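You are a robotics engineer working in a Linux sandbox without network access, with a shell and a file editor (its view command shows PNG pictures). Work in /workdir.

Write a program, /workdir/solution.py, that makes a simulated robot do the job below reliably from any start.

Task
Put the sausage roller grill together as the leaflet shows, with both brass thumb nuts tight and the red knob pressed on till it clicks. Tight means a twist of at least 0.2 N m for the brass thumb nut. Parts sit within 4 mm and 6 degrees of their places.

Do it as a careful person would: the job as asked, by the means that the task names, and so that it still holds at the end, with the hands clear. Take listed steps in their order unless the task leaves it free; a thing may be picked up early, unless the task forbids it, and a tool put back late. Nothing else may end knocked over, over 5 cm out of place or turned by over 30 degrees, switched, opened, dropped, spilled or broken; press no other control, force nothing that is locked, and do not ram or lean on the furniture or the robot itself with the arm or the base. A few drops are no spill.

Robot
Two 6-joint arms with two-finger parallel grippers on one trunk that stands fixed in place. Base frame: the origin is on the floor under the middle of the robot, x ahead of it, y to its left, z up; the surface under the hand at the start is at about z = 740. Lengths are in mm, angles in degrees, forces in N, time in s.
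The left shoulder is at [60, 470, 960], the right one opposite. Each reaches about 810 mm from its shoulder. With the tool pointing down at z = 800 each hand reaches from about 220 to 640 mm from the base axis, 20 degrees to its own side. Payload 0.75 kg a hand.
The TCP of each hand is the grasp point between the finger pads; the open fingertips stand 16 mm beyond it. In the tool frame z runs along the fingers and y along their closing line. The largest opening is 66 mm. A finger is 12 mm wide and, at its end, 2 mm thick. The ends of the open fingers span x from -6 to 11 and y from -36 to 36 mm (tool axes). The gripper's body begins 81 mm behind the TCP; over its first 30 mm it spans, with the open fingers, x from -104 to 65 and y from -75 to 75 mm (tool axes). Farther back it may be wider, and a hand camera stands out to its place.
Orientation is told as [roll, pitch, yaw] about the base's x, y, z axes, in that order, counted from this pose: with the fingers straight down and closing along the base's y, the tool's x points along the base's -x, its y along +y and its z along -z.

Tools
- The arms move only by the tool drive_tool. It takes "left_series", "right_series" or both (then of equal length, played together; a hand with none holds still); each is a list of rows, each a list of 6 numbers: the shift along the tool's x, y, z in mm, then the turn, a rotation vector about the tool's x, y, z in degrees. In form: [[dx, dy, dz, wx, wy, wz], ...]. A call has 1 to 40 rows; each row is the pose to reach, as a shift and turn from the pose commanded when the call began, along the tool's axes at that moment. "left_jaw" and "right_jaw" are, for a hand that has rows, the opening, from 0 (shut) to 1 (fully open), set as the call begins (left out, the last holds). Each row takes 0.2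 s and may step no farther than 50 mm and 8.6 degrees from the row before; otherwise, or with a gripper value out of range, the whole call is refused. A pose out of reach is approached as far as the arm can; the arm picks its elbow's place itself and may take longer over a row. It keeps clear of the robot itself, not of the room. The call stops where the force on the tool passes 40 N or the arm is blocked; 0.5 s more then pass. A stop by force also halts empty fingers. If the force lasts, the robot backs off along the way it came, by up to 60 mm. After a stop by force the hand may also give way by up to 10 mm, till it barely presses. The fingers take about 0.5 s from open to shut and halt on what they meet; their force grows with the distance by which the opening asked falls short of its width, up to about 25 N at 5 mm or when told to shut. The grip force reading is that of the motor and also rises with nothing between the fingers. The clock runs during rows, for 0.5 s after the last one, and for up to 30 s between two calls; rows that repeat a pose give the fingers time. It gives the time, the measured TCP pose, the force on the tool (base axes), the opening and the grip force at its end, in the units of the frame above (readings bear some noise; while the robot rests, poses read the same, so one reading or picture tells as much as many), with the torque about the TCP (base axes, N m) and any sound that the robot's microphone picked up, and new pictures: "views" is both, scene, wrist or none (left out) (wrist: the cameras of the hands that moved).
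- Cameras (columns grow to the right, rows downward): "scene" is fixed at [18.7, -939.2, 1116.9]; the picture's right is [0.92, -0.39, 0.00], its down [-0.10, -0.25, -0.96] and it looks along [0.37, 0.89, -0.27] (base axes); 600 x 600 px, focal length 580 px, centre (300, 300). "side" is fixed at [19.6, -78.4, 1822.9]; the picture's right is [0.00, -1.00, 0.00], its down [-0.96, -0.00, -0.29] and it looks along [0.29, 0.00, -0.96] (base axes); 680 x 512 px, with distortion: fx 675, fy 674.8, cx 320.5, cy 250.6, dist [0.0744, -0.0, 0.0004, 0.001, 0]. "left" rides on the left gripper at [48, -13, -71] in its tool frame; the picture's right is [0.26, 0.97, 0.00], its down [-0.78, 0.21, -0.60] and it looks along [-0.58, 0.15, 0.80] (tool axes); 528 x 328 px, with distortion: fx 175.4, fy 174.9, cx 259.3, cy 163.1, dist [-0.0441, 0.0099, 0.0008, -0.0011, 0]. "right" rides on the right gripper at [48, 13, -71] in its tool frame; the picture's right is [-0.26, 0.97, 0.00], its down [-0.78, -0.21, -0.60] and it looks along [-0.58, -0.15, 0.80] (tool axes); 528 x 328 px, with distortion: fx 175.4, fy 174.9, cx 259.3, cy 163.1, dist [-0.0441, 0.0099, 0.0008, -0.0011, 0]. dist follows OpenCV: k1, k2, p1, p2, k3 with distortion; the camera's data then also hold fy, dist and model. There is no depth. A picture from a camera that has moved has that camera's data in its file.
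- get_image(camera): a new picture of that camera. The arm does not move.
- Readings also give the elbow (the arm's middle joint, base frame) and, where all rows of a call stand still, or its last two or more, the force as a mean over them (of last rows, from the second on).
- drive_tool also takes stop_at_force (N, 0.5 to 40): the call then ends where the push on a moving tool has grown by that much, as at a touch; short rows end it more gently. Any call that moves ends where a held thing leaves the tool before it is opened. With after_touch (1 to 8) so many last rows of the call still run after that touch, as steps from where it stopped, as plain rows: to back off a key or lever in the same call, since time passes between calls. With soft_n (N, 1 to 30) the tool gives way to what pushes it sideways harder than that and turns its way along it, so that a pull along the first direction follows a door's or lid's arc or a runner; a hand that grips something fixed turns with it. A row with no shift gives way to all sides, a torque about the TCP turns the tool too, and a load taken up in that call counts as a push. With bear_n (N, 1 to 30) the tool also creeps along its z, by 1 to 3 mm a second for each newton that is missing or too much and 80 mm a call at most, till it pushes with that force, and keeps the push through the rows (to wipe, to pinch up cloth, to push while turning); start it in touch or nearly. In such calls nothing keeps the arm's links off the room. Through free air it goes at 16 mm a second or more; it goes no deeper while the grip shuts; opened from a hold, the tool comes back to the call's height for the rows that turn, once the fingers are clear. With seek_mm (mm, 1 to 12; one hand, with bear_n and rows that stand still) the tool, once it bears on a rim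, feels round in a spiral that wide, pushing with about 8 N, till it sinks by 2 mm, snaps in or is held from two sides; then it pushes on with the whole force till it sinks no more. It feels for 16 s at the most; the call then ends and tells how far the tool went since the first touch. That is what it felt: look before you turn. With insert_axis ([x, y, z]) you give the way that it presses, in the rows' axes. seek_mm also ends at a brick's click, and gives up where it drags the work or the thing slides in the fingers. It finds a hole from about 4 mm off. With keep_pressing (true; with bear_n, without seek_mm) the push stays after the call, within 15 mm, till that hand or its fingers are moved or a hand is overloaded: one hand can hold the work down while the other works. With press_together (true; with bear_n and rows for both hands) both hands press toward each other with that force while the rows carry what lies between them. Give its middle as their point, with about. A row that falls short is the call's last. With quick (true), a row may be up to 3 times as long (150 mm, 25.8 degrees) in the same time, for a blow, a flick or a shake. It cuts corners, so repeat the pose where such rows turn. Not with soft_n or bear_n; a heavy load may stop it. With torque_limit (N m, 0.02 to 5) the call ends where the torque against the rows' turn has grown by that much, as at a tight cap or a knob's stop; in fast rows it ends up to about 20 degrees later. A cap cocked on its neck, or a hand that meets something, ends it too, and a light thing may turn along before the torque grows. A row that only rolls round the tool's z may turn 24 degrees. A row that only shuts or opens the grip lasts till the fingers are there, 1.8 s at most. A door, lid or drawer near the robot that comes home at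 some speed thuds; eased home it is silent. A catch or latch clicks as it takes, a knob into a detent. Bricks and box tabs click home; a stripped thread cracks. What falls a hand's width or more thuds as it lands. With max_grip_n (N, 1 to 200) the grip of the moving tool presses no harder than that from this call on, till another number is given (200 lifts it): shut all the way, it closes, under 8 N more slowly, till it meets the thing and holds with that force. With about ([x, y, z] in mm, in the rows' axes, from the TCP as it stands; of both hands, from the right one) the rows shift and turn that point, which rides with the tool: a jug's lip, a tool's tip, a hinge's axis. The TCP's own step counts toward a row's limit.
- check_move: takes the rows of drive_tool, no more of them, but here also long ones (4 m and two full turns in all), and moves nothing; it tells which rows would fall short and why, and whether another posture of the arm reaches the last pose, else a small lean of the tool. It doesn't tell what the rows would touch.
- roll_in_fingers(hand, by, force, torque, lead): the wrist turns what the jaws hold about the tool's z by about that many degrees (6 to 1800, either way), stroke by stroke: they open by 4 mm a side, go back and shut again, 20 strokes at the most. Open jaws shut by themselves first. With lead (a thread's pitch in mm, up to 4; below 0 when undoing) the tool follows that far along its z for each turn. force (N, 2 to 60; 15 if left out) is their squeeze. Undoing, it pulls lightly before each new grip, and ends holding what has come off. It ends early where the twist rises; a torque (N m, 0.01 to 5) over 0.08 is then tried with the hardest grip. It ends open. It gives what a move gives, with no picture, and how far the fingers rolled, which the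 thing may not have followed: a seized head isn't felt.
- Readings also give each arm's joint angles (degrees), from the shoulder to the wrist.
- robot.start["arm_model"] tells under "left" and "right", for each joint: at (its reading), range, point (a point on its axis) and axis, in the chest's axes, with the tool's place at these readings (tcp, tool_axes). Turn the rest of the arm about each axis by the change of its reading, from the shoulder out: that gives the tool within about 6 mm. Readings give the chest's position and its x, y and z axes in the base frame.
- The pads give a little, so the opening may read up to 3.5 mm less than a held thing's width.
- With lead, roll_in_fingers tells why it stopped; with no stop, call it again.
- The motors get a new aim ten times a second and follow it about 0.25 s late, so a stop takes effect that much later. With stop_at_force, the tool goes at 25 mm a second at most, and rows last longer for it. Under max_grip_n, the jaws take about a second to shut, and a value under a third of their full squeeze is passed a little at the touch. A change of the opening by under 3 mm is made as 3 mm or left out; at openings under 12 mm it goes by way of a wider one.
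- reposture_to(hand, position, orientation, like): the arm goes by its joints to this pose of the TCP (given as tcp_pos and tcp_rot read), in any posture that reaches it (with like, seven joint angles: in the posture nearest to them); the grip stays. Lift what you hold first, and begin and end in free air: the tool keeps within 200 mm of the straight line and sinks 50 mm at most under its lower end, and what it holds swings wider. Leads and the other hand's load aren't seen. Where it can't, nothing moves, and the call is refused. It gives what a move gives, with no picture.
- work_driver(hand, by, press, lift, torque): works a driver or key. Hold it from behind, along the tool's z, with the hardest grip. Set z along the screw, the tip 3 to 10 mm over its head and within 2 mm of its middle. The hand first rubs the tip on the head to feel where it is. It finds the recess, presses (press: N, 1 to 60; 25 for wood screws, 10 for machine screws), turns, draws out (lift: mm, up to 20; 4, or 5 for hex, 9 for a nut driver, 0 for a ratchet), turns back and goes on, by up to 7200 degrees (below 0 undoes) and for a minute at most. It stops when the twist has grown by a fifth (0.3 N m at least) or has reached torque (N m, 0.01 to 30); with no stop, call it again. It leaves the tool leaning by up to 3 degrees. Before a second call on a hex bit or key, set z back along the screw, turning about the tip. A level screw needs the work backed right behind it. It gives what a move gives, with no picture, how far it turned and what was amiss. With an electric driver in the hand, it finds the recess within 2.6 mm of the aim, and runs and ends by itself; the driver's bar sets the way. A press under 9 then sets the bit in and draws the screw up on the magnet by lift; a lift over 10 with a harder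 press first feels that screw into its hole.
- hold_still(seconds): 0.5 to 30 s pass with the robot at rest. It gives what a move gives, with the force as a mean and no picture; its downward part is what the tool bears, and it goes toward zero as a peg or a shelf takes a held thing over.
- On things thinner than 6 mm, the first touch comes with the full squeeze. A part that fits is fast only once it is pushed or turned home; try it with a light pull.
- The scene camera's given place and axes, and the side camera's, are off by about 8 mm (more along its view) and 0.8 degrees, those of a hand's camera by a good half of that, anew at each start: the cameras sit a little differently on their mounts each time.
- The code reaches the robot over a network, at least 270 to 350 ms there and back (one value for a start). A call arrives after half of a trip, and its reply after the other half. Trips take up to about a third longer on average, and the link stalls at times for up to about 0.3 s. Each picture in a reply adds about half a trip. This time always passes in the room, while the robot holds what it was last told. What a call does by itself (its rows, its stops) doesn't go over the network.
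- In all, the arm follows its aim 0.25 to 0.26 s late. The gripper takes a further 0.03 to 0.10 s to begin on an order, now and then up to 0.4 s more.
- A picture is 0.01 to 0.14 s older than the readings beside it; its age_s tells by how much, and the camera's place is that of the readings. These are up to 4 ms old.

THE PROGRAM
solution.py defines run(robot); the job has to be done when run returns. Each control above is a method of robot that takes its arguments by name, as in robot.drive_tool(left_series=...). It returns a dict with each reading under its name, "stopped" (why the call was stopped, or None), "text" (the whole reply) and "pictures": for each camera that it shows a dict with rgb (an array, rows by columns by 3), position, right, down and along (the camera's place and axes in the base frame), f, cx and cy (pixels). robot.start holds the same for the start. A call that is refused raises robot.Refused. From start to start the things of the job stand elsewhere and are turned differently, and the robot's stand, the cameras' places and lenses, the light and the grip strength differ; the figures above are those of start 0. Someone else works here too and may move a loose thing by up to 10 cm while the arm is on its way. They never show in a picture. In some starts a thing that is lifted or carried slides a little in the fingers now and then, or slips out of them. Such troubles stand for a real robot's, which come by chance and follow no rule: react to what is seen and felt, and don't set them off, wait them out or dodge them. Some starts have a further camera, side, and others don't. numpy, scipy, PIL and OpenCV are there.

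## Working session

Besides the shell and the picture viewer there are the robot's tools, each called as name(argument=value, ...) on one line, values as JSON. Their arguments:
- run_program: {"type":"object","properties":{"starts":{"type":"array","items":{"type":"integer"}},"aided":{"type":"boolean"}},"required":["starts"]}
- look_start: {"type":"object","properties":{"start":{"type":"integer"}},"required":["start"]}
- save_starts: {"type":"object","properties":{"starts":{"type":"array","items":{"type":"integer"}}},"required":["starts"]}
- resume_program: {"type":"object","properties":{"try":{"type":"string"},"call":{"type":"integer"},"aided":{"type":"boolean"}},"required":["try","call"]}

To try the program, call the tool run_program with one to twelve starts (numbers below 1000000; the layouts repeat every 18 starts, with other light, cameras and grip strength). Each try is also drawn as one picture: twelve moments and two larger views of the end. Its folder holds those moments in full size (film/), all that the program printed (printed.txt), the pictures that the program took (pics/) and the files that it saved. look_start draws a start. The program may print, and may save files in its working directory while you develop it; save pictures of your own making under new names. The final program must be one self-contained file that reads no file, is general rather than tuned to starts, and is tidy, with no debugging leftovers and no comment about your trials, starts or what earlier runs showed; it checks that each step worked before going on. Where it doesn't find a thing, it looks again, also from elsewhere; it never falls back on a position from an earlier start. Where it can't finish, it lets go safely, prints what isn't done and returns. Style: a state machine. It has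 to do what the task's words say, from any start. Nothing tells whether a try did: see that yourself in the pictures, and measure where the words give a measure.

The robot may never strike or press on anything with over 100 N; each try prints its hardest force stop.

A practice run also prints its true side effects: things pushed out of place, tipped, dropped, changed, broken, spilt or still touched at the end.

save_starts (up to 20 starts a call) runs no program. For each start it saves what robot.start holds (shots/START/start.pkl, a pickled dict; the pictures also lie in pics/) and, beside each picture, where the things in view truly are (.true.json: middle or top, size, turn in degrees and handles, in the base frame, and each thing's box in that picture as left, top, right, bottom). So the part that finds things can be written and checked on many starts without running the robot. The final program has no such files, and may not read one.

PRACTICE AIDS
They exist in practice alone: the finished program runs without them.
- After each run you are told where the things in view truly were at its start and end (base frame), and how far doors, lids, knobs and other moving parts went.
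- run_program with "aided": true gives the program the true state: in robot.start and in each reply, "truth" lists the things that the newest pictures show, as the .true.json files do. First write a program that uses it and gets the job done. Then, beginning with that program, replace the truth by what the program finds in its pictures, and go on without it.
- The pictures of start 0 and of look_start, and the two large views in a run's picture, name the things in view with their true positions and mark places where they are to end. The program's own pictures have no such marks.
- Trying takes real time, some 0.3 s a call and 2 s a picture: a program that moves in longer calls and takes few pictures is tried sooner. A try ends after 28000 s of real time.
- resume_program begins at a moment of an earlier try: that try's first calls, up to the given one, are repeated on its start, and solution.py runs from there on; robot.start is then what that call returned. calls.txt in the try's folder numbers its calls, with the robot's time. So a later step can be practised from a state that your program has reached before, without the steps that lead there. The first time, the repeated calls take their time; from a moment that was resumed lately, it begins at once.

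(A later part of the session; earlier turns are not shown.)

```bash
cd /workdir && sed -n 600,1200p solution.py
```

```text
JOINT_AXES = np.array([Z, Y, Y, X, Y, X])
TOOL_AXES = np.c_[-Z, Y, X]
UPPER_ARM, FOREARM, HAND_LENGTH, OPEN = 305.8, 300.0, 199.7, 66.0
LINKS = np.array([0 * X, UPPER_ARM * Z, FOREARM * X, 0 * X, HAND_LENGTH * X, 0 * X])
JOINT_RANGE = np.array([(-120, 120), (-85, 79), (-76, 74), (-150, 150), (8, 123), (-171, 171)], float)
JOINT_STIFFNESS = np.array([43.0, 265.0, 227.0, 10.0, 37.0, 10.0])
LONGEST_SPAN = 602.0


class Trouble(Exception):
    """A step did not work out."""


class Dropped(Trouble):
    """A part has slipped out of the fingers."""


def forward(base, joints):
    """The tool's pose, and its twist for each degree of each joint."""
    pose, origins, axes = base, [], []
    for axis, link, angle in zip(JOINT_AXES, LINKS, joints):
        origins.append(pose[:3, 3])
        axes.append(pose[:3, :3] @ axis)
        rotation = turn(axis * angle)
        pose = pose @ frame(rotation @ link, rotation)
    return pose @ frame(rotation=TOOL_AXES), np.c_[np.cross(axes, pose[:3, 3] - origins) * RAD, axes].T


def backward(base, pose):
    """The joint angles, elbow up, that bring the tool to a pose or as near as the arm is long."""
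    local = inverse(base) @ pose
    wrist = apply(local, -HAND_LENGTH * Z)
    span = min(norm(wrist), LONGEST_SPAN)
    at_shoulder = np.arccos(np.clip((span ** 2 + UPPER_ARM ** 2 - FOREARM ** 2) / (2 * span * UPPER_ARM), -1, 1))
    at_elbow = np.arccos(np.clip((UPPER_ARM ** 2 + FOREARM ** 2 - span ** 2) / (2 * UPPER_ARM * FOREARM), -1, 1))
    slew = np.arctan2(wrist[1], wrist[0]) / RAD
    lift = (np.arctan2(norm(wrist[:2]), wrist[2]) - at_shoulder) / RAD
    elbow = 90 - at_elbow / RAD
    rest = (turn(slew * Z) @ turn((lift + elbow) * Y)).T @ local[:3, :3] @ TOOL_AXES.T
    hand = np.arctan2(rest[1, 0], -rest[2, 0]), np.arccos(np.clip(rest[0, 0], -1, 1)), np.arctan2(rest[0, 1], rest[0, 2])
    return np.r_[slew, lift, elbow, np.degrees(hand)]


def lag(joints, lean):
    """How far each joint's aim lies from the joint: its sag, and its friction, which opposes the way it leans."""
    upper, fore = joints[1] * RAD, (joints[1] + joints[2]) * RAD
    load = np.array([0, 0.6 * np.sin(upper) + 0.55 * np.cos(fore), np.cos(fore), 0, 0, 0])
    friction = np.array([0.11, 0.3, 0.15, 0.1, 0.1, 0.22]) + np.array([0, 0.5, 0.2, 0, 0, 0]) * np.abs(load)
    friction[2] *= np.interp(joints[2], (-50, -30, 0), (0.62, 0.92, 1))
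    return lean * friction - np.array([0, 1.15, 0.55, 0, 0, 0]) * load


class Arm:
    """One arm: its readings, what is known of their errors, and moves to true poses."""

    def __init__(self, robot, name, sounds):
        self.robot, self.name, self.sounds = robot, name, sounds
        self.side = 1 if name == "left" else -1
        self.shoulder = frame(np.add(robot.start["chest position"], robot.start["arm_model"][name]["point"][1]))
        self.base, self.offsets, self.slack = self.shoulder, np.zeros(6), np.zeros(6)
        self.take(robot.start)
        self.lean, self.goal, self.aim = np.zeros(6), self.joints, self.joints
        self.partner, self.gripped = None, 0.0
        self.picture, self.seen_from = Picture(robot.start["pictures"][name]), self.reading
        self.mount = inverse(self.reading) @ self.picture.given

    def take(self, reply):
        """Takes in the readings of a reply."""
        rotation = Rotation.from_euler("xyz", reply[self.name + "_tcp_rot"], degrees=True).as_matrix() @ DOWN
        self.reading = frame(reply[self.name + "_tcp_pos"], rotation)
        self.joints = backward(self.shoulder, self.reading)
        self.opening = reply[self.name + "_gripper_width"]
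        self.force, self.torque = np.array(reply[self.name + "_contact_force"]), np.array(reply[self.name + "_ft_torque"])
        self.reply = reply

    def listen(self, reply):
        self.sounds += re.findall(r"heard: (.*)", reply["text"])

    def take_picture(self):
        reply = self.robot.get_image(camera=self.name)
        self.listen(reply)
        self.picture = Picture(reply["pictures"][self.name])

    @property
    def pose(self):
        return self.placed(self.joints)

    @property
    def lost_hold(self):
        return self.opening < max(self.gripped - 5, self.gripped / 3)

    @property
    def camera(self):
        return self.pose @ self.mount

    def outfit(self, pose=None, opening=None):
        """The shapes and poses of the fingers and the gripper's body."""
        pose, opening = self.pose if pose is None else pose, self.opening if opening is None else opening
        return [(finger, pose @ frame(side * opening / 2 * Y)) for finger, side in zip(FINGERS, (-1, 1))] + [(HAND, pose)]

    def solve(self, pose):
        return backward(self.base, nudged(pose, -self.slack)) - self.offsets

    def margin(self, pose):
        """By how many degrees the joints keep within their ranges at a pose."""
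        joints = self.solve(pose)
        return float(np.minimum(joints - JOINT_RANGE[:, 0], JOINT_RANGE[:, 1] - joints).min())

    def keeps_off_trunk(self, pose):
        """Whether the gripper's body stays clear of the beam between the arms and of this arm's foot."""
        corners = apply(pose, HAND_CORNERS) - self.shoulder[:3, 3]
        beam = (corners[:, 0] < 116) & (corners[:, 2] < -74)
        foot = (np.hypot(corners[:, 0], corners[:, 1]) < 128) & (corners[:, 2] < -45)
        return not (beam | foot).any()

    def placed(self, joints):
        """The true pose of the tool at some joint readings."""
        return nudged(forward(self.base, joints + self.offsets)[0], self.slack)

    def route(self, start, pose, straight=True, speed=1.0):
        """Joint angles, one set for each row, on the way to a pose; slow where a stretched arm would misread forces."""
        here, shares = self.placed(start), np.linspace(0, 1, 25)
        if straight:
            twist = difference(pose, here)
            way = np.array([start] + [self.solve(nudged(here, twist * share)) for share in shares[1:]])
        else:
            way = start + shares[:, None] * (self.solve(pose) - start)
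        way = np.clip(way, *JOINT_RANGE.T)
        steps = [difference(b, a) for a, b in itertools.pairwise(self.placed(joints) for joints in way)]
        speeds = np.minimum(speed, np.interp(way[1:, 2], (-62, -42), (0.35, 1)))
        rows = np.cumsum(np.r_[0, [max(norm(s[:3]) / 34, norm(s[3:]) / 6.5) for s in steps] / speeds] + 1e-9)
        ticks = np.linspace(0, rows[-1], int(rows[-1]) + 2)[1:]
        return list(np.array([np.interp(ticks, rows, column) for column in way.T]).T)

    def begin(self):
        """Takes the joints as they are for the start of a move."""
        self.goal, self.aim = self.joints, self.joints + lag(self.joints, self.lean)
        return self.goal

    def aims(self, way):
        """The aims that lead the joints along a way in spite of sag and friction."""
        aims = []
        for goal in way:
            moves = np.abs(goal - self.goal) > 0.03
            self.lean, self.goal = np.where(moves, np.sign(goal - self.goal), self.lean), np.where(moves, goal, self.goal)
            aims.append(self.goal + lag(self.goal, self.lean))
        return aims

    def rows(self, aims):
        """The rows of one call that lead through the first aims, and the aims that are left."""
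        start = last = forward(self.shoulder, self.aim)[0]
        rows, aims = [], list(aims)
        while aims and len(rows) < 36:
            self.aim = aims.pop(0)
            goal = forward(self.shoulder, self.aim)[0]
            twist = difference(goal, last)
            count = int(max(norm(twist[:3]) / 49, norm(twist[3:]) / 8.4)) + 1
            for share in np.arange(1, count + 1) / count:
                step = inverse(start) @ nudged(last, twist * share)
                rows.append(np.r_[step[:3, 3], turn_vector(step)].tolist())
            last = goal
        return rows, aims

    def follow(self, way, jaw=None, **options):
        """Leads the joints along a way. Gives False where a limit that was asked for ended it."""
        limited = bool(options)
        if jaw is not None:
            options[self.name + "_jaw"] = float(np.clip(jaw / OPEN, 0, 1))
        aims = self.aims(way)
        while aims:
            rows, aims = self.rows(aims)
            reply = self.robot.drive_tool(**{self.name + "_series": rows}, **options)
            for arm in (self, self.partner):
                arm.take(reply)
            self.listen(reply)
            if reply["stopped"]:
                self.begin()
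                if "left the tool" in reply["stopped"]:
                    raise Dropped(reply["stopped"])
                if not limited:
                    raise Trouble(reply["stopped"])
                return False
        return True

    def move(self, *poses, speed=1.0, **options):
        """Goes through true poses on straight lines."""
        way = [self.begin()]
        for pose in poses:
            way += self.route(way[-1], pose, speed=speed)
        return self.follow(way[1:], **options)

    def wiggle(self, pose, width=1.0, rows=24):
        """Goes slowly to a pose while the wrist circles a little, so that what the hand holds finds its way in."""
        start, share, phase = self.begin(), np.arange(1, rows + 1) / rows, np.arange(rows) * 65 * RAD
        way = start + share[:, None] * (self.solve(pose) - start)
        way[:-1, 3:5] += width * (np.c_[np.cos(phase), np.sin(phase)] * (0.2 + 0.5 * share[:, None]))[:-1]
        self.follow(way)

    def rates(self, point):
        """How far a point that rides with the tool shifts for each degree of each joint."""
        pose, rates = forward(self.base, self.joints + self.offsets)
        return rates[:3] + np.cross(rates[3:].T * RAD, pose[:3, :3] @ point).T

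    def push(self, force):
        """Pushes with the fingertips, by aiming each soft joint as far off as the force bends it, and lets off again.

        Gives the pose that the tool got to.
        """
        start = self.begin()
        bend = force @ self.rates(np.array([PAD_MIDDLE, 0, FINGERTIP])) / JOINT_STIFFNESS / (1000 * RAD ** 2)
        self.follow([start + share * bend for share in (*np.linspace(0.1, 1, 10), 1, 1, 1)])
        reached = self.pose
        self.follow([start + share * bend for share in (0.75, 0.5, 0.25, 0)])
        return reached

    def grip(self, opening, rows=3):
        self.follow([self.begin()] * rows, jaw=opening)

    def settle(self, pose, within, points=((0, 0, 0),), axes=np.eye(3), tries=5):
        """Corrects what a move has left, till some points that ride with the tool are about so near their places.

        Each correction goes by way of a small roll, since the robot ignores aims that are too near the last one.
        """
        for leeway in 1.2 ** np.arange(tries):
            here = self.pose
            misses = apply(pose, points) - apply(here, points)
            spread = np.linalg.norm((misses - misses.mean(0)) @ axes / within, axis=1).max()
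            askew = spread > 0.5 * leeway or norm(difference(pose, here)[3:]) > 0.7 * leeway
            blocked = (self.force[2] > 10 or norm(self.force) > 24) and self.force @ misses.mean(0) < 0
            if blocked or (np.linalg.norm(misses @ axes / within, axis=1).max() < leeway and not askew):
                return
            rates = self.rates(np.mean(points, axis=0))
            step = self.solve(pose) - self.joints if askew else np.r_[np.linalg.solve(rates[:, :3], misses.mean(0)), 0, 0, 0]
            start = self.begin()
            self.follow([start + 0.4 * step + (0, 0, 0, 0, 0, 1.5), start + 0.8 * step])


# ---------------------------------------------------------------- what is known of the world

JOINT_DOUBT = [1.2, 0.8, 0.8, 3.5, 2.5, 3.0]
BASE_DOUBT = [4.0, 4.0, 2.5, 0.5, 0.5, 0.3]
SLACK_DOUBT = np.array([0.7, 0.7, 0.6, 0.25, 0.25, 0.15])
MOUNT_DOUBT = [3.0, 3.0, 3.0, 0.3, 0.3, 0.3]
TABLE_RIM = np.array([55.0, 140.0])
CHART_ORIGIN, CHART_CELLS, CELL = np.array([160.0, -720.0]), (160, 350), 4.0
# For each kind: the inset of its probes and the yaws to try them at.
SEARCH = {"board": (14, range(-90, 90, 2)), "body": (6, range(-90, 90, 6)), "pan": (4, range(-180, 180, 4)),
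          "cradle": (4, range(-90, 90, 3)), "roller": (3, range(-90, 90, 4)), "bar": (3, range(-90, 90, 3)),
          "nut": (3, (0,)), "knob": (3, (0,))}
# The ways of lying, as yaw and roll, and the slides along a long part, that the probes cannot tell apart.
ALIKE = {"body": [(yaw, 0) for yaw in range(0, 360, 15)], "bar": [(0, 0), (0, 90)],
         "nut": [(0, 0), (0, 180), *itertools.product(range(0, 360, 30), (56, 90))],
         "knob": [(0, 0), *itertools.product(range(0, 180, 30), (90,))]}
SLIDES = {"roller": np.outer((0, -9, 9, -18, 18), Y), "bar": np.outer((0, -9, 9), X)}
# What a material stands out against, and the further doubt about a roller that lies on the cradle but not in a seat.
BACKDROPS = {STEEL: (BLUE, WOOD), BLACK: (BLUE, NOTHING, WOOD), RED: (BLUE, NOTHING, WOOD)}
ON_THE_RAILS = np.array([0, 0, 5, 4, 4, 0])


def resting(shift, yaw):
    """The doubt about a thing that lies flat."""
    return np.array([shift, shift, 0.3, 0.15, 0.15, yaw])


# How far a part may have moved, in steps; the share of its edges that has to fit; and what a further step has to add.
Doubt = collections.namedtuple("Doubt", "steps needed bias")
UNMOVED = Doubt([np.zeros(6)], 0.3, 0.0)
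MAY_HAVE_MOVED = Doubt([resting(1.5, 1), resting(7, 5)], 0.42, 0.0)
LIKELY_UNMOVED = Doubt([resting(0.3, 0.1), resting(7, 5)], 0.33, 0.12)
MAY_HAVE_SLID = Doubt([(1.0, 0, 1.0, 0.35, 2.0, 0.35), (5.0, 0, 5.0, 0.5, 8.0, 0.5)], 0.28, 0.0)
LIKELY_SEATED = Doubt([(0.5, 0.5, 0.4, 0.2, 0.2, 0.3), (4, 4, 8, 4, 4, 3)], 0.42, 0.1)


def carried(basis, start, end):
    """A twist about the point start, told about the point end."""
    return np.r_[basis[:3] + np.cross(basis[3:].T * RAD, end - start).T, basis[3:]]


def probes(things, inset):
    """Spots on top of some (shape, pose) pairs just inside their outline, and just outside it: x, y, z, material, sign."""
    eye = 1e5 * Z
    half = np.max([np.abs(apply(pose, shape.points)[:, :2]).max(0) for shape, pose in things], axis=0) + inset + 12
    grid = np.stack(np.meshgrid(*(np.arange(-h, h, 2.0) for h in half), [0], indexing="ij"), -1)[:, :, 0]
    depth, material, _ = (a.reshape(grid.shape[:2]) for a in cast_all(things, eye, unit(grid.reshape(-1, 3) - eye)))
    height, main = np.maximum(1e5 - depth, -20), np.bincount(material[material > 0]).argmax()
    inward, outward = (2 * cv2.distanceTransform(m.astype(np.uint8), cv2.DIST_L2, 3) for m in (material > 0, material == 0))
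    groups = [(np.abs(inward - inset - 2) <= 2) & (material == main), (inward >= inset) & (material != main)]
    groups = [np.c_[grid[g][:, :2], height[g], material[g], np.ones(g.sum())] for g in groups]
    ring, nearby = np.abs(outward - inset - 3) <= 2, cv2.dilate(height, np.ones((inset + 7, inset + 7)))
    groups.append(np.c_[grid[ring][:, :2], nearby[ring], np.tile([main, -1], (ring.sum(), 1))])
< truncated lines 291-337 >
...ef basis(self, item):
        """The twist of a part or a tool, about its origin, for each number of the state."""
        basis = np.zeros((6, len(self.covariance)))
        if isinstance(item, Arm):
            pose, rates = forward(item.base, item.joints + item.offsets)
            basis[:, item.slot:item.slot + 18] = np.c_[rates, carried(np.eye(6), item.base[:3, 3], pose[:3, 3]), np.eye(6)]
        elif item is not None:
            holder = np.eye(4) if item.holder is None else item.holder.pose
            basis = carried(self.basis(item.holder), holder[:3, 3], item.position)
            basis[:, item.slot:item.slot + 6] = np.kron(np.eye(2), holder[:3, :3])
        return basis

    def camera_basis(self, arm):
        basis = carried(self.basis(arm), arm.pose[:3, 3], arm.camera[:3, 3])
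        basis[:, arm.slot + 18:arm.slot + 24] = np.kron(np.eye(2), arm.pose[:3, :3])
        return basis

    def correct(self, step):
        for arm in self.arms:
            offsets, base, slack, mount = step[arm.slot:arm.slot + 24].reshape(4, 6)
            arm.offsets, arm.slack = arm.offsets + offsets, arm.slack + slack
            arm.base, arm.mount = nudged(arm.base, base), nudged(arm.mount, mount)
        for thing in self.things:
            thing.local = nudged(thing.local, step[thing.slot:thing.slot + 6])

    def snapshot(self):
        return self.covariance.copy(), [(item, dict(vars(item))) for item in (*self.arms, *self.things)]

    def restore(self, snapshot):
        self.covariance = snapshot[0].copy()
        for item, values in snapshot[1]:
            vars(item).update(values)

    def keep_best(self, trials):
        """Runs some trials that give a merit or None, each from the same state, and keeps the best. Tells whether there was one."""
        before, best = self.snapshot(), (-np.inf, None)
        for merit in trials:
            if merit is not None and merit > best[0]:
                best = merit, self.snapshot()
            self.restore(before)
        self.restore(best[1] or before)
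        return best[1] is not None

    def put(self, thing, pose, doubt, holder=None):
        """Starts afresh with a part's pose, given in the frame of its holder."""
        span = slice(thing.slot, thing.slot + 6)
        self.covariance[span], self.covariance[:, span] = 0, 0
        thing.local, thing.holder, thing.known, thing.met = pose, holder, True, True
        self.loosen(thing, doubt)

    def loosen(self, thing, doubt):
        """Allows for a part having moved, along the axes of its holder."""
        span = slice(thing.slot, thing.slot + 6)
        self.covariance[span, span] += np.diag(np.square(doubt))

    def attach(self, thing, holder):
        """From now on the part moves with another holder."""
        pose, outer = thing.pose, np.eye(4) if holder is None else holder.pose
        relative = self.basis(thing) - carried(self.basis(holder), outer[:3, 3], pose[:3, 3])
        change = np.eye(len(self.covariance))
        change[thing.slot:thing.slot + 6] = np.kron(np.eye(2), outer[:3, :3].T) @ relative
        self.covariance = change @ self.covariance @ change.T
        thing.local, thing.holder = inverse(outer) @ pose, holder

    def age(self, arm):
        """What the joint offsets do not explain fades as the arm moves on."""
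        moved = difference(arm.reading, arm.seen_from)
        keep = 0.96 * np.exp(-norm(moved[:3]) / 200 - norm(moved[3:]) / 120)
        span = slice(arm.slot + 12, arm.slot + 18)
        self.covariance[span] *= keep
        self.covariance[:, span] *= keep
        self.covariance[span, span] += np.diag(SLACK_DOUBT ** 2 * (1 - keep ** 2))
        arm.slack, arm.seen_from = arm.slack * keep, arm.reading

    def scenery(self):
        """Shape, pose and owner of all that may be in view."""
        return ([(thing.shape, thing.pose, thing) for thing in self.known()]
                + [(shape, pose, arm) for arm in self.arms for shape, pose in arm.outfit()])

    def edges(self, arm, group):
        """The edges of some parts or fingers in the arm's picture, and how they shift with the state."""
        scene = [entry for entry in self.scenery() if entry[0] is not HAND or entry[2] is not arm]
        wanted = [i for i, (shape, _, owner) in enumerate(scene) if owner in group and shape is not HAND]
        edges = Edges(arm.picture, arm.camera, [entry[:2] for entry in scene], wanted)
        rates = -edges.jacobian(arm.camera[:3, 3]) @ self.camera_basis(arm)
        for index in np.unique(edges.owner):
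            owner, rows = scene[index][2], edges.owner == index
            rates[rows] += edges.jacobian(owner.pose[:3, 3])[rows] @ self.basis(owner)
        edges.owners = np.array([entry[2] for entry in scene], object)[edges.owner]
        return edges, rates

    def match(self, arm, group, needed=0.3, aside=None):
        """Fits a group to the arm's picture, maybe beginning some way aside. Gives the merit, or None and changes nothing."""
        before = self.snapshot()
        values, vectors = np.linalg.eigh(self.covariance)
        root = vectors * np.sqrt(np.maximum(values, 1e-10))
        moved, reach = np.zeros(len(root)), None
        if aside is not None:
            apart = self.basis(group[0]) - carried(self.camera_basis(arm), arm.camera[:3, 3], group[0].position)
            moved = np.linalg.pinv(apart[:2] @ root) @ aside[:2]
            self.correct(root @ moved)
        for thing in group:
            thing.seen, thing.agreement = 0, 0.0
        while True:
            edges, rates = self.edges(arm, group)
            if len(rates) < 8:
                self.restore(before)
                return None
            rates = rates @ root
            first = reach is None
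            reach = np.clip(2.5 * np.percentile(np.linalg.norm(rates, axis=1), 85) + 2, 4, 36) if first else max(4, reach / 3)
            strength, ways = np.linalg.eigh(rates.T @ rates / len(rates))
            ways = ways[:, strength > min(strength[-1] / 2, (0.4 if reach > 4 else 0.02) ** 2)]
            edges.search(arm.picture, reach)
            step, gained = edges.solve(rates @ ways, -moved @ ways, np.eye(ways.shape[1]), np.geomspace(reach / 3.5, 0.8, 8),
                                       starts=int(min(120, reach ** 2 / 4)) if first and reach > 4 else 1)
            moved += ways @ step
            self.correct(root @ ways @ step)
            if reach <= 4:
                break
        worth = np.where(edges.telling, 1.0, 0.25)
        report = [(item, worth[edges.owners == item].sum(), (worth * edges.weight)[edges.owners == item].sum()) for item in group]
        fits = (worth @ edges.weight) / worth.sum() >= needed
        if fits:
            spread = root @ ways
            self.covariance -= spread @ (np.eye(len(gained)) - np.linalg.inv(np.eye(len(gained)) + gained)) @ spread.T
        else:
            self.restore(before)
        for item, seen, agreed in report:
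            item.seen, item.agreement = seen, agreed / max(seen, 1e-6)
        return worth @ (edges.weight - 0.4) - moved @ moved if fits else None

    def find_fingers(self, arm):
        """Finds how a camera sits on its mount from where its picture shows the fingers."""
        def trial(shift):
            arm.mount = arm.mount @ frame(shift)
            return None if self.match(arm, [arm]) is None else arm.agreement

        self.keep_best(map(trial, itertools.product((-4, 0, 4), (-4, 0, 4), (-12, -6, 0, 6, 12))))

    def observe(self, arm, but=None):
        """Works in what the arm's newest picture shows of its fingers, and of the known parts but one."""
        self.age(arm)
        if not any(thing.holder is arm for thing in self.things):
            self.match(arm, [arm])
        settled = [thing for thing in self.known() if not but or but not in (thing, thing.holder)]
        if settled:
            self.match(arm, settled)

    def track(self, arm, thing, doubt):
        """Fits a part that may have moved, and tells whether it was seen.

        Long sides go on fitting when a part is moved along them, so a loose part is tried that way too.
        """
        def trial(rank, slide):
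            self.loosen(thing, doubt.steps[rank])
            thing.local = thing.local @ frame(slide)
            merit = self.match(arm, self.family(thing), doubt.needed)
            seen = sum(member.seen for member in self.family(thing))
            return merit and merit - rank * (3.5 + doubt.bias * seen) - slide.any() * 0.04 * seen

        trials = [(rank, 0 * X) for rank in range(len(doubt.steps))]
        if doubt.steps is MAY_HAVE_MOVED.steps and thing.holder is None:
            sides = [axis for axis in (X, Y) if axis @ (thing.shape.high - thing.shape.low) > 100]
            trials += [(1, along * axis) for axis in sides for along in range(-100, 101, 20) if along]
        return self.keep_best(itertools.starmap(trial, trials))

    def candidates(self, arm, thing, count):
        """The places where the colours in the arm's picture suit a part best, as (x, y, yaw)."""
        picture, camera = arm.picture, arm.camera
        height, (inset, yaws) = BOARD_TOP + ROLLER_RADIUS * (thing.kind == "roller"), SEARCH[thing.kind]
        yaws = np.add(yaws, yaw_of(thing.pose))
        outline = [(other.shape, other.local) for other in self.family(thing)[1:]]
        if thing.kind != "cradle" or len(outline) < 3:
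            outline.append((thing.shape, np.eye(4)))
        spots = probes(outline, inset)
        coarse = np.stack(np.meshgrid(np.arange(2, picture.width, 4), np.arange(2, picture.height, 4)), -1)
        scene = [(shape, pose) for shape, pose, owner in self.scenery() if owner is not thing and shape is not HAND]
        behind = cast_all(scene, camera[:3, 3], picture.rays(coarse.reshape(-1, 2)) @ camera[:3, :3].T)[1]

        @functools.cache
        def votes(material):
            telling = np.isin(behind, BACKDROPS.get(material, (BLUE, NOTHING)))
            telling = cv2.resize(telling.reshape(coarse.shape[:2]).astype(np.float32), (picture.width, picture.height))
            return np.where(picture.looks_like(material), telling, -telling)

        cells = CHART_ORIGIN + CELL * np.indices(CHART_CELLS).reshape(2, -1).T
        pad = int(np.linalg.norm(spots[:, :2], axis=1).max() / CELL) + 2

        @functools.cache
        def chart(material, z):
            local = apply(inverse(camera), np.c_[cells, np.full(len(cells), z)])
            pixels = picture.project(local)
            layer = picture.read(votes(material), pixels.reshape(*CHART_CELLS, 2))
            return np.pad(layer * (picture.shows(pixels) & (local[:, 2] > 0)).reshape(CHART_CELLS), pad)

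        @functools.cache
        def evidence(material, z, sign):
            return chart(material, z) if sign > 0 else -np.minimum(chart(material, z), chart(material, BOARD_TOP))

        scores = np.zeros((len(yaws), *CHART_CELLS), np.float32)
        for score, yaw in zip(scores, yaws):
            corners = np.rint(spots[:, :3] @ turn(yaw * Z).T / CELL).astype(int) + pad
            for (i, j, _), (_, _, z, material, sign) in zip(corners, spots):
                layer = evidence(int(material), height + 6 * round(z / 6), sign)
                score += layer[i:i + CHART_CELLS[0], j:j + CHART_CELLS[1]] / len(spots)
        best, found = scores.max(0), []
        board = self.all("board")[0]
        if board.known:
            beyond = np.abs(apply(inverse(board.pose), np.c_[cells, 0 * cells[:, 0]])[:, :2]) - BOARD_HALF
            best[(beyond > (0 if thing.kind in ("body", "cradle") else TABLE_RIM)).any(1).reshape(CHART_CELLS)] = -1
        apart = 14 if thing.kind == "body" else 5
        for _ in range(count):
            i, j = np.unravel_index(cv2.blur(best, (3, 3)).argmax(), CHART_CELLS)
            found.append((float(best[i, j]), *(CHART_ORIGIN + CELL * np.array([i, j])), yaws[scores[:, i, j].argmax()]))
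            best[max(i - apart, 0):i + apart + 1, max(j - apart, 0):j + apart + 1] = -1
        return found

    def lying(self, kind, x, y, rotation):
        """The pose of a part that lies on the board or the table with its middle over a spot."""
        shape, (board,), (cradle,) = SHAPES[kind], self.all("board"), self.all("cradle")
        if kind in ("board", "body", "pan", "cradle"):
            return frame((x, y, BOARD_TOP), rotation)
        if kind == "roller" and cradle.known and cradle.shape.gap_to_box(apply(inverse(cradle.pose), (x, y, BOARD_TOP))) < 2:
            return frame((x, y, BOARD_TOP + CRADLE_HEIGHT), rotation)
        on_board = (np.abs(apply(inverse(board.pose), (x, y, 0))[:2]) < BOARD_HALF).all()
        middle = rotation @ (shape.low + shape.high) / 2
        height = (BOARD_TOP if on_board else TABLE_TOP) - (shape.skin @ rotation[2]).min()
        return frame((x - middle[0], y - middle[1], height), rotation)

    def choose(self, arm, thing, guesses, needed):
        """Tries several (pose, doubt) pairs for a part, and keeps the one that fits the arm's picture best."""
        def trial(pose, doubt):
            self.put(thing, pose, doubt)
            merit = self.match(arm, self.family(thing), needed)
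            return merit if merit is None or gap_between([(thing.shape, thing.pose)], others) > -2.5 else None

        thing.known = False
        others = [(other.shape, other.pose) for other in self.known() if other.kind != "board"]
        return self.keep_best(itertools.starmap(trial, guesses))

    def guesses(self, kind, x, y, yaw):
        for (extra, roll), slide in itertools.product(ALIKE.get(kind, [(0, 0)]), SLIDES.get(kind, [0 * X])):
            doubt = resting(20, 6) if kind in ("board", "body") else resting(3 + SEARCH[kind][0], 3)
            if kind in ("nut", "knob") and roll % 180:
                doubt[2:] = 1, 3, 3, 12
            rotation = turn((yaw + extra) * Z) @ turn(roll * X)
            pose = self.lying(kind, *((x, y) + (rotation @ slide)[:2]), rotation)
            yield pose, doubt
            if kind == "roller" and pose[2, 3] > BOARD_TOP + ROLLER_RADIUS + 1:
                yield shifted(pose, 7 * Z), doubt + ON_THE_RAILS

    def find(self, arm, thing, *hints):
        """Looks for a part anywhere in the arm's picture, and at some poses that are hinted at."""
        thing.known = False
        found = self.candidates(arm, thing, 3)
        least, needed = 0.3 if thing.kind in ("board", "body") else 0.45, 0.47 if thing.kind in ("body", "cradle") else 0.56
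        spots = [spot for score, *spot in found if score > max(least, found[0][0] - 0.15)]
        guesses = [guess for spot in spots for guess in self.guesses(thing.kind, *spot)]
        return self.choose(arm, thing, guesses + [(hint, resting(4, 2)) for hint in hints], needed)

    def find_board(self, arm):
        """Fits the board from several places along its length, since its long edges fit anywhere."""
        (board,), before = self.all("board"), self.snapshot()
        if not board.known:
```

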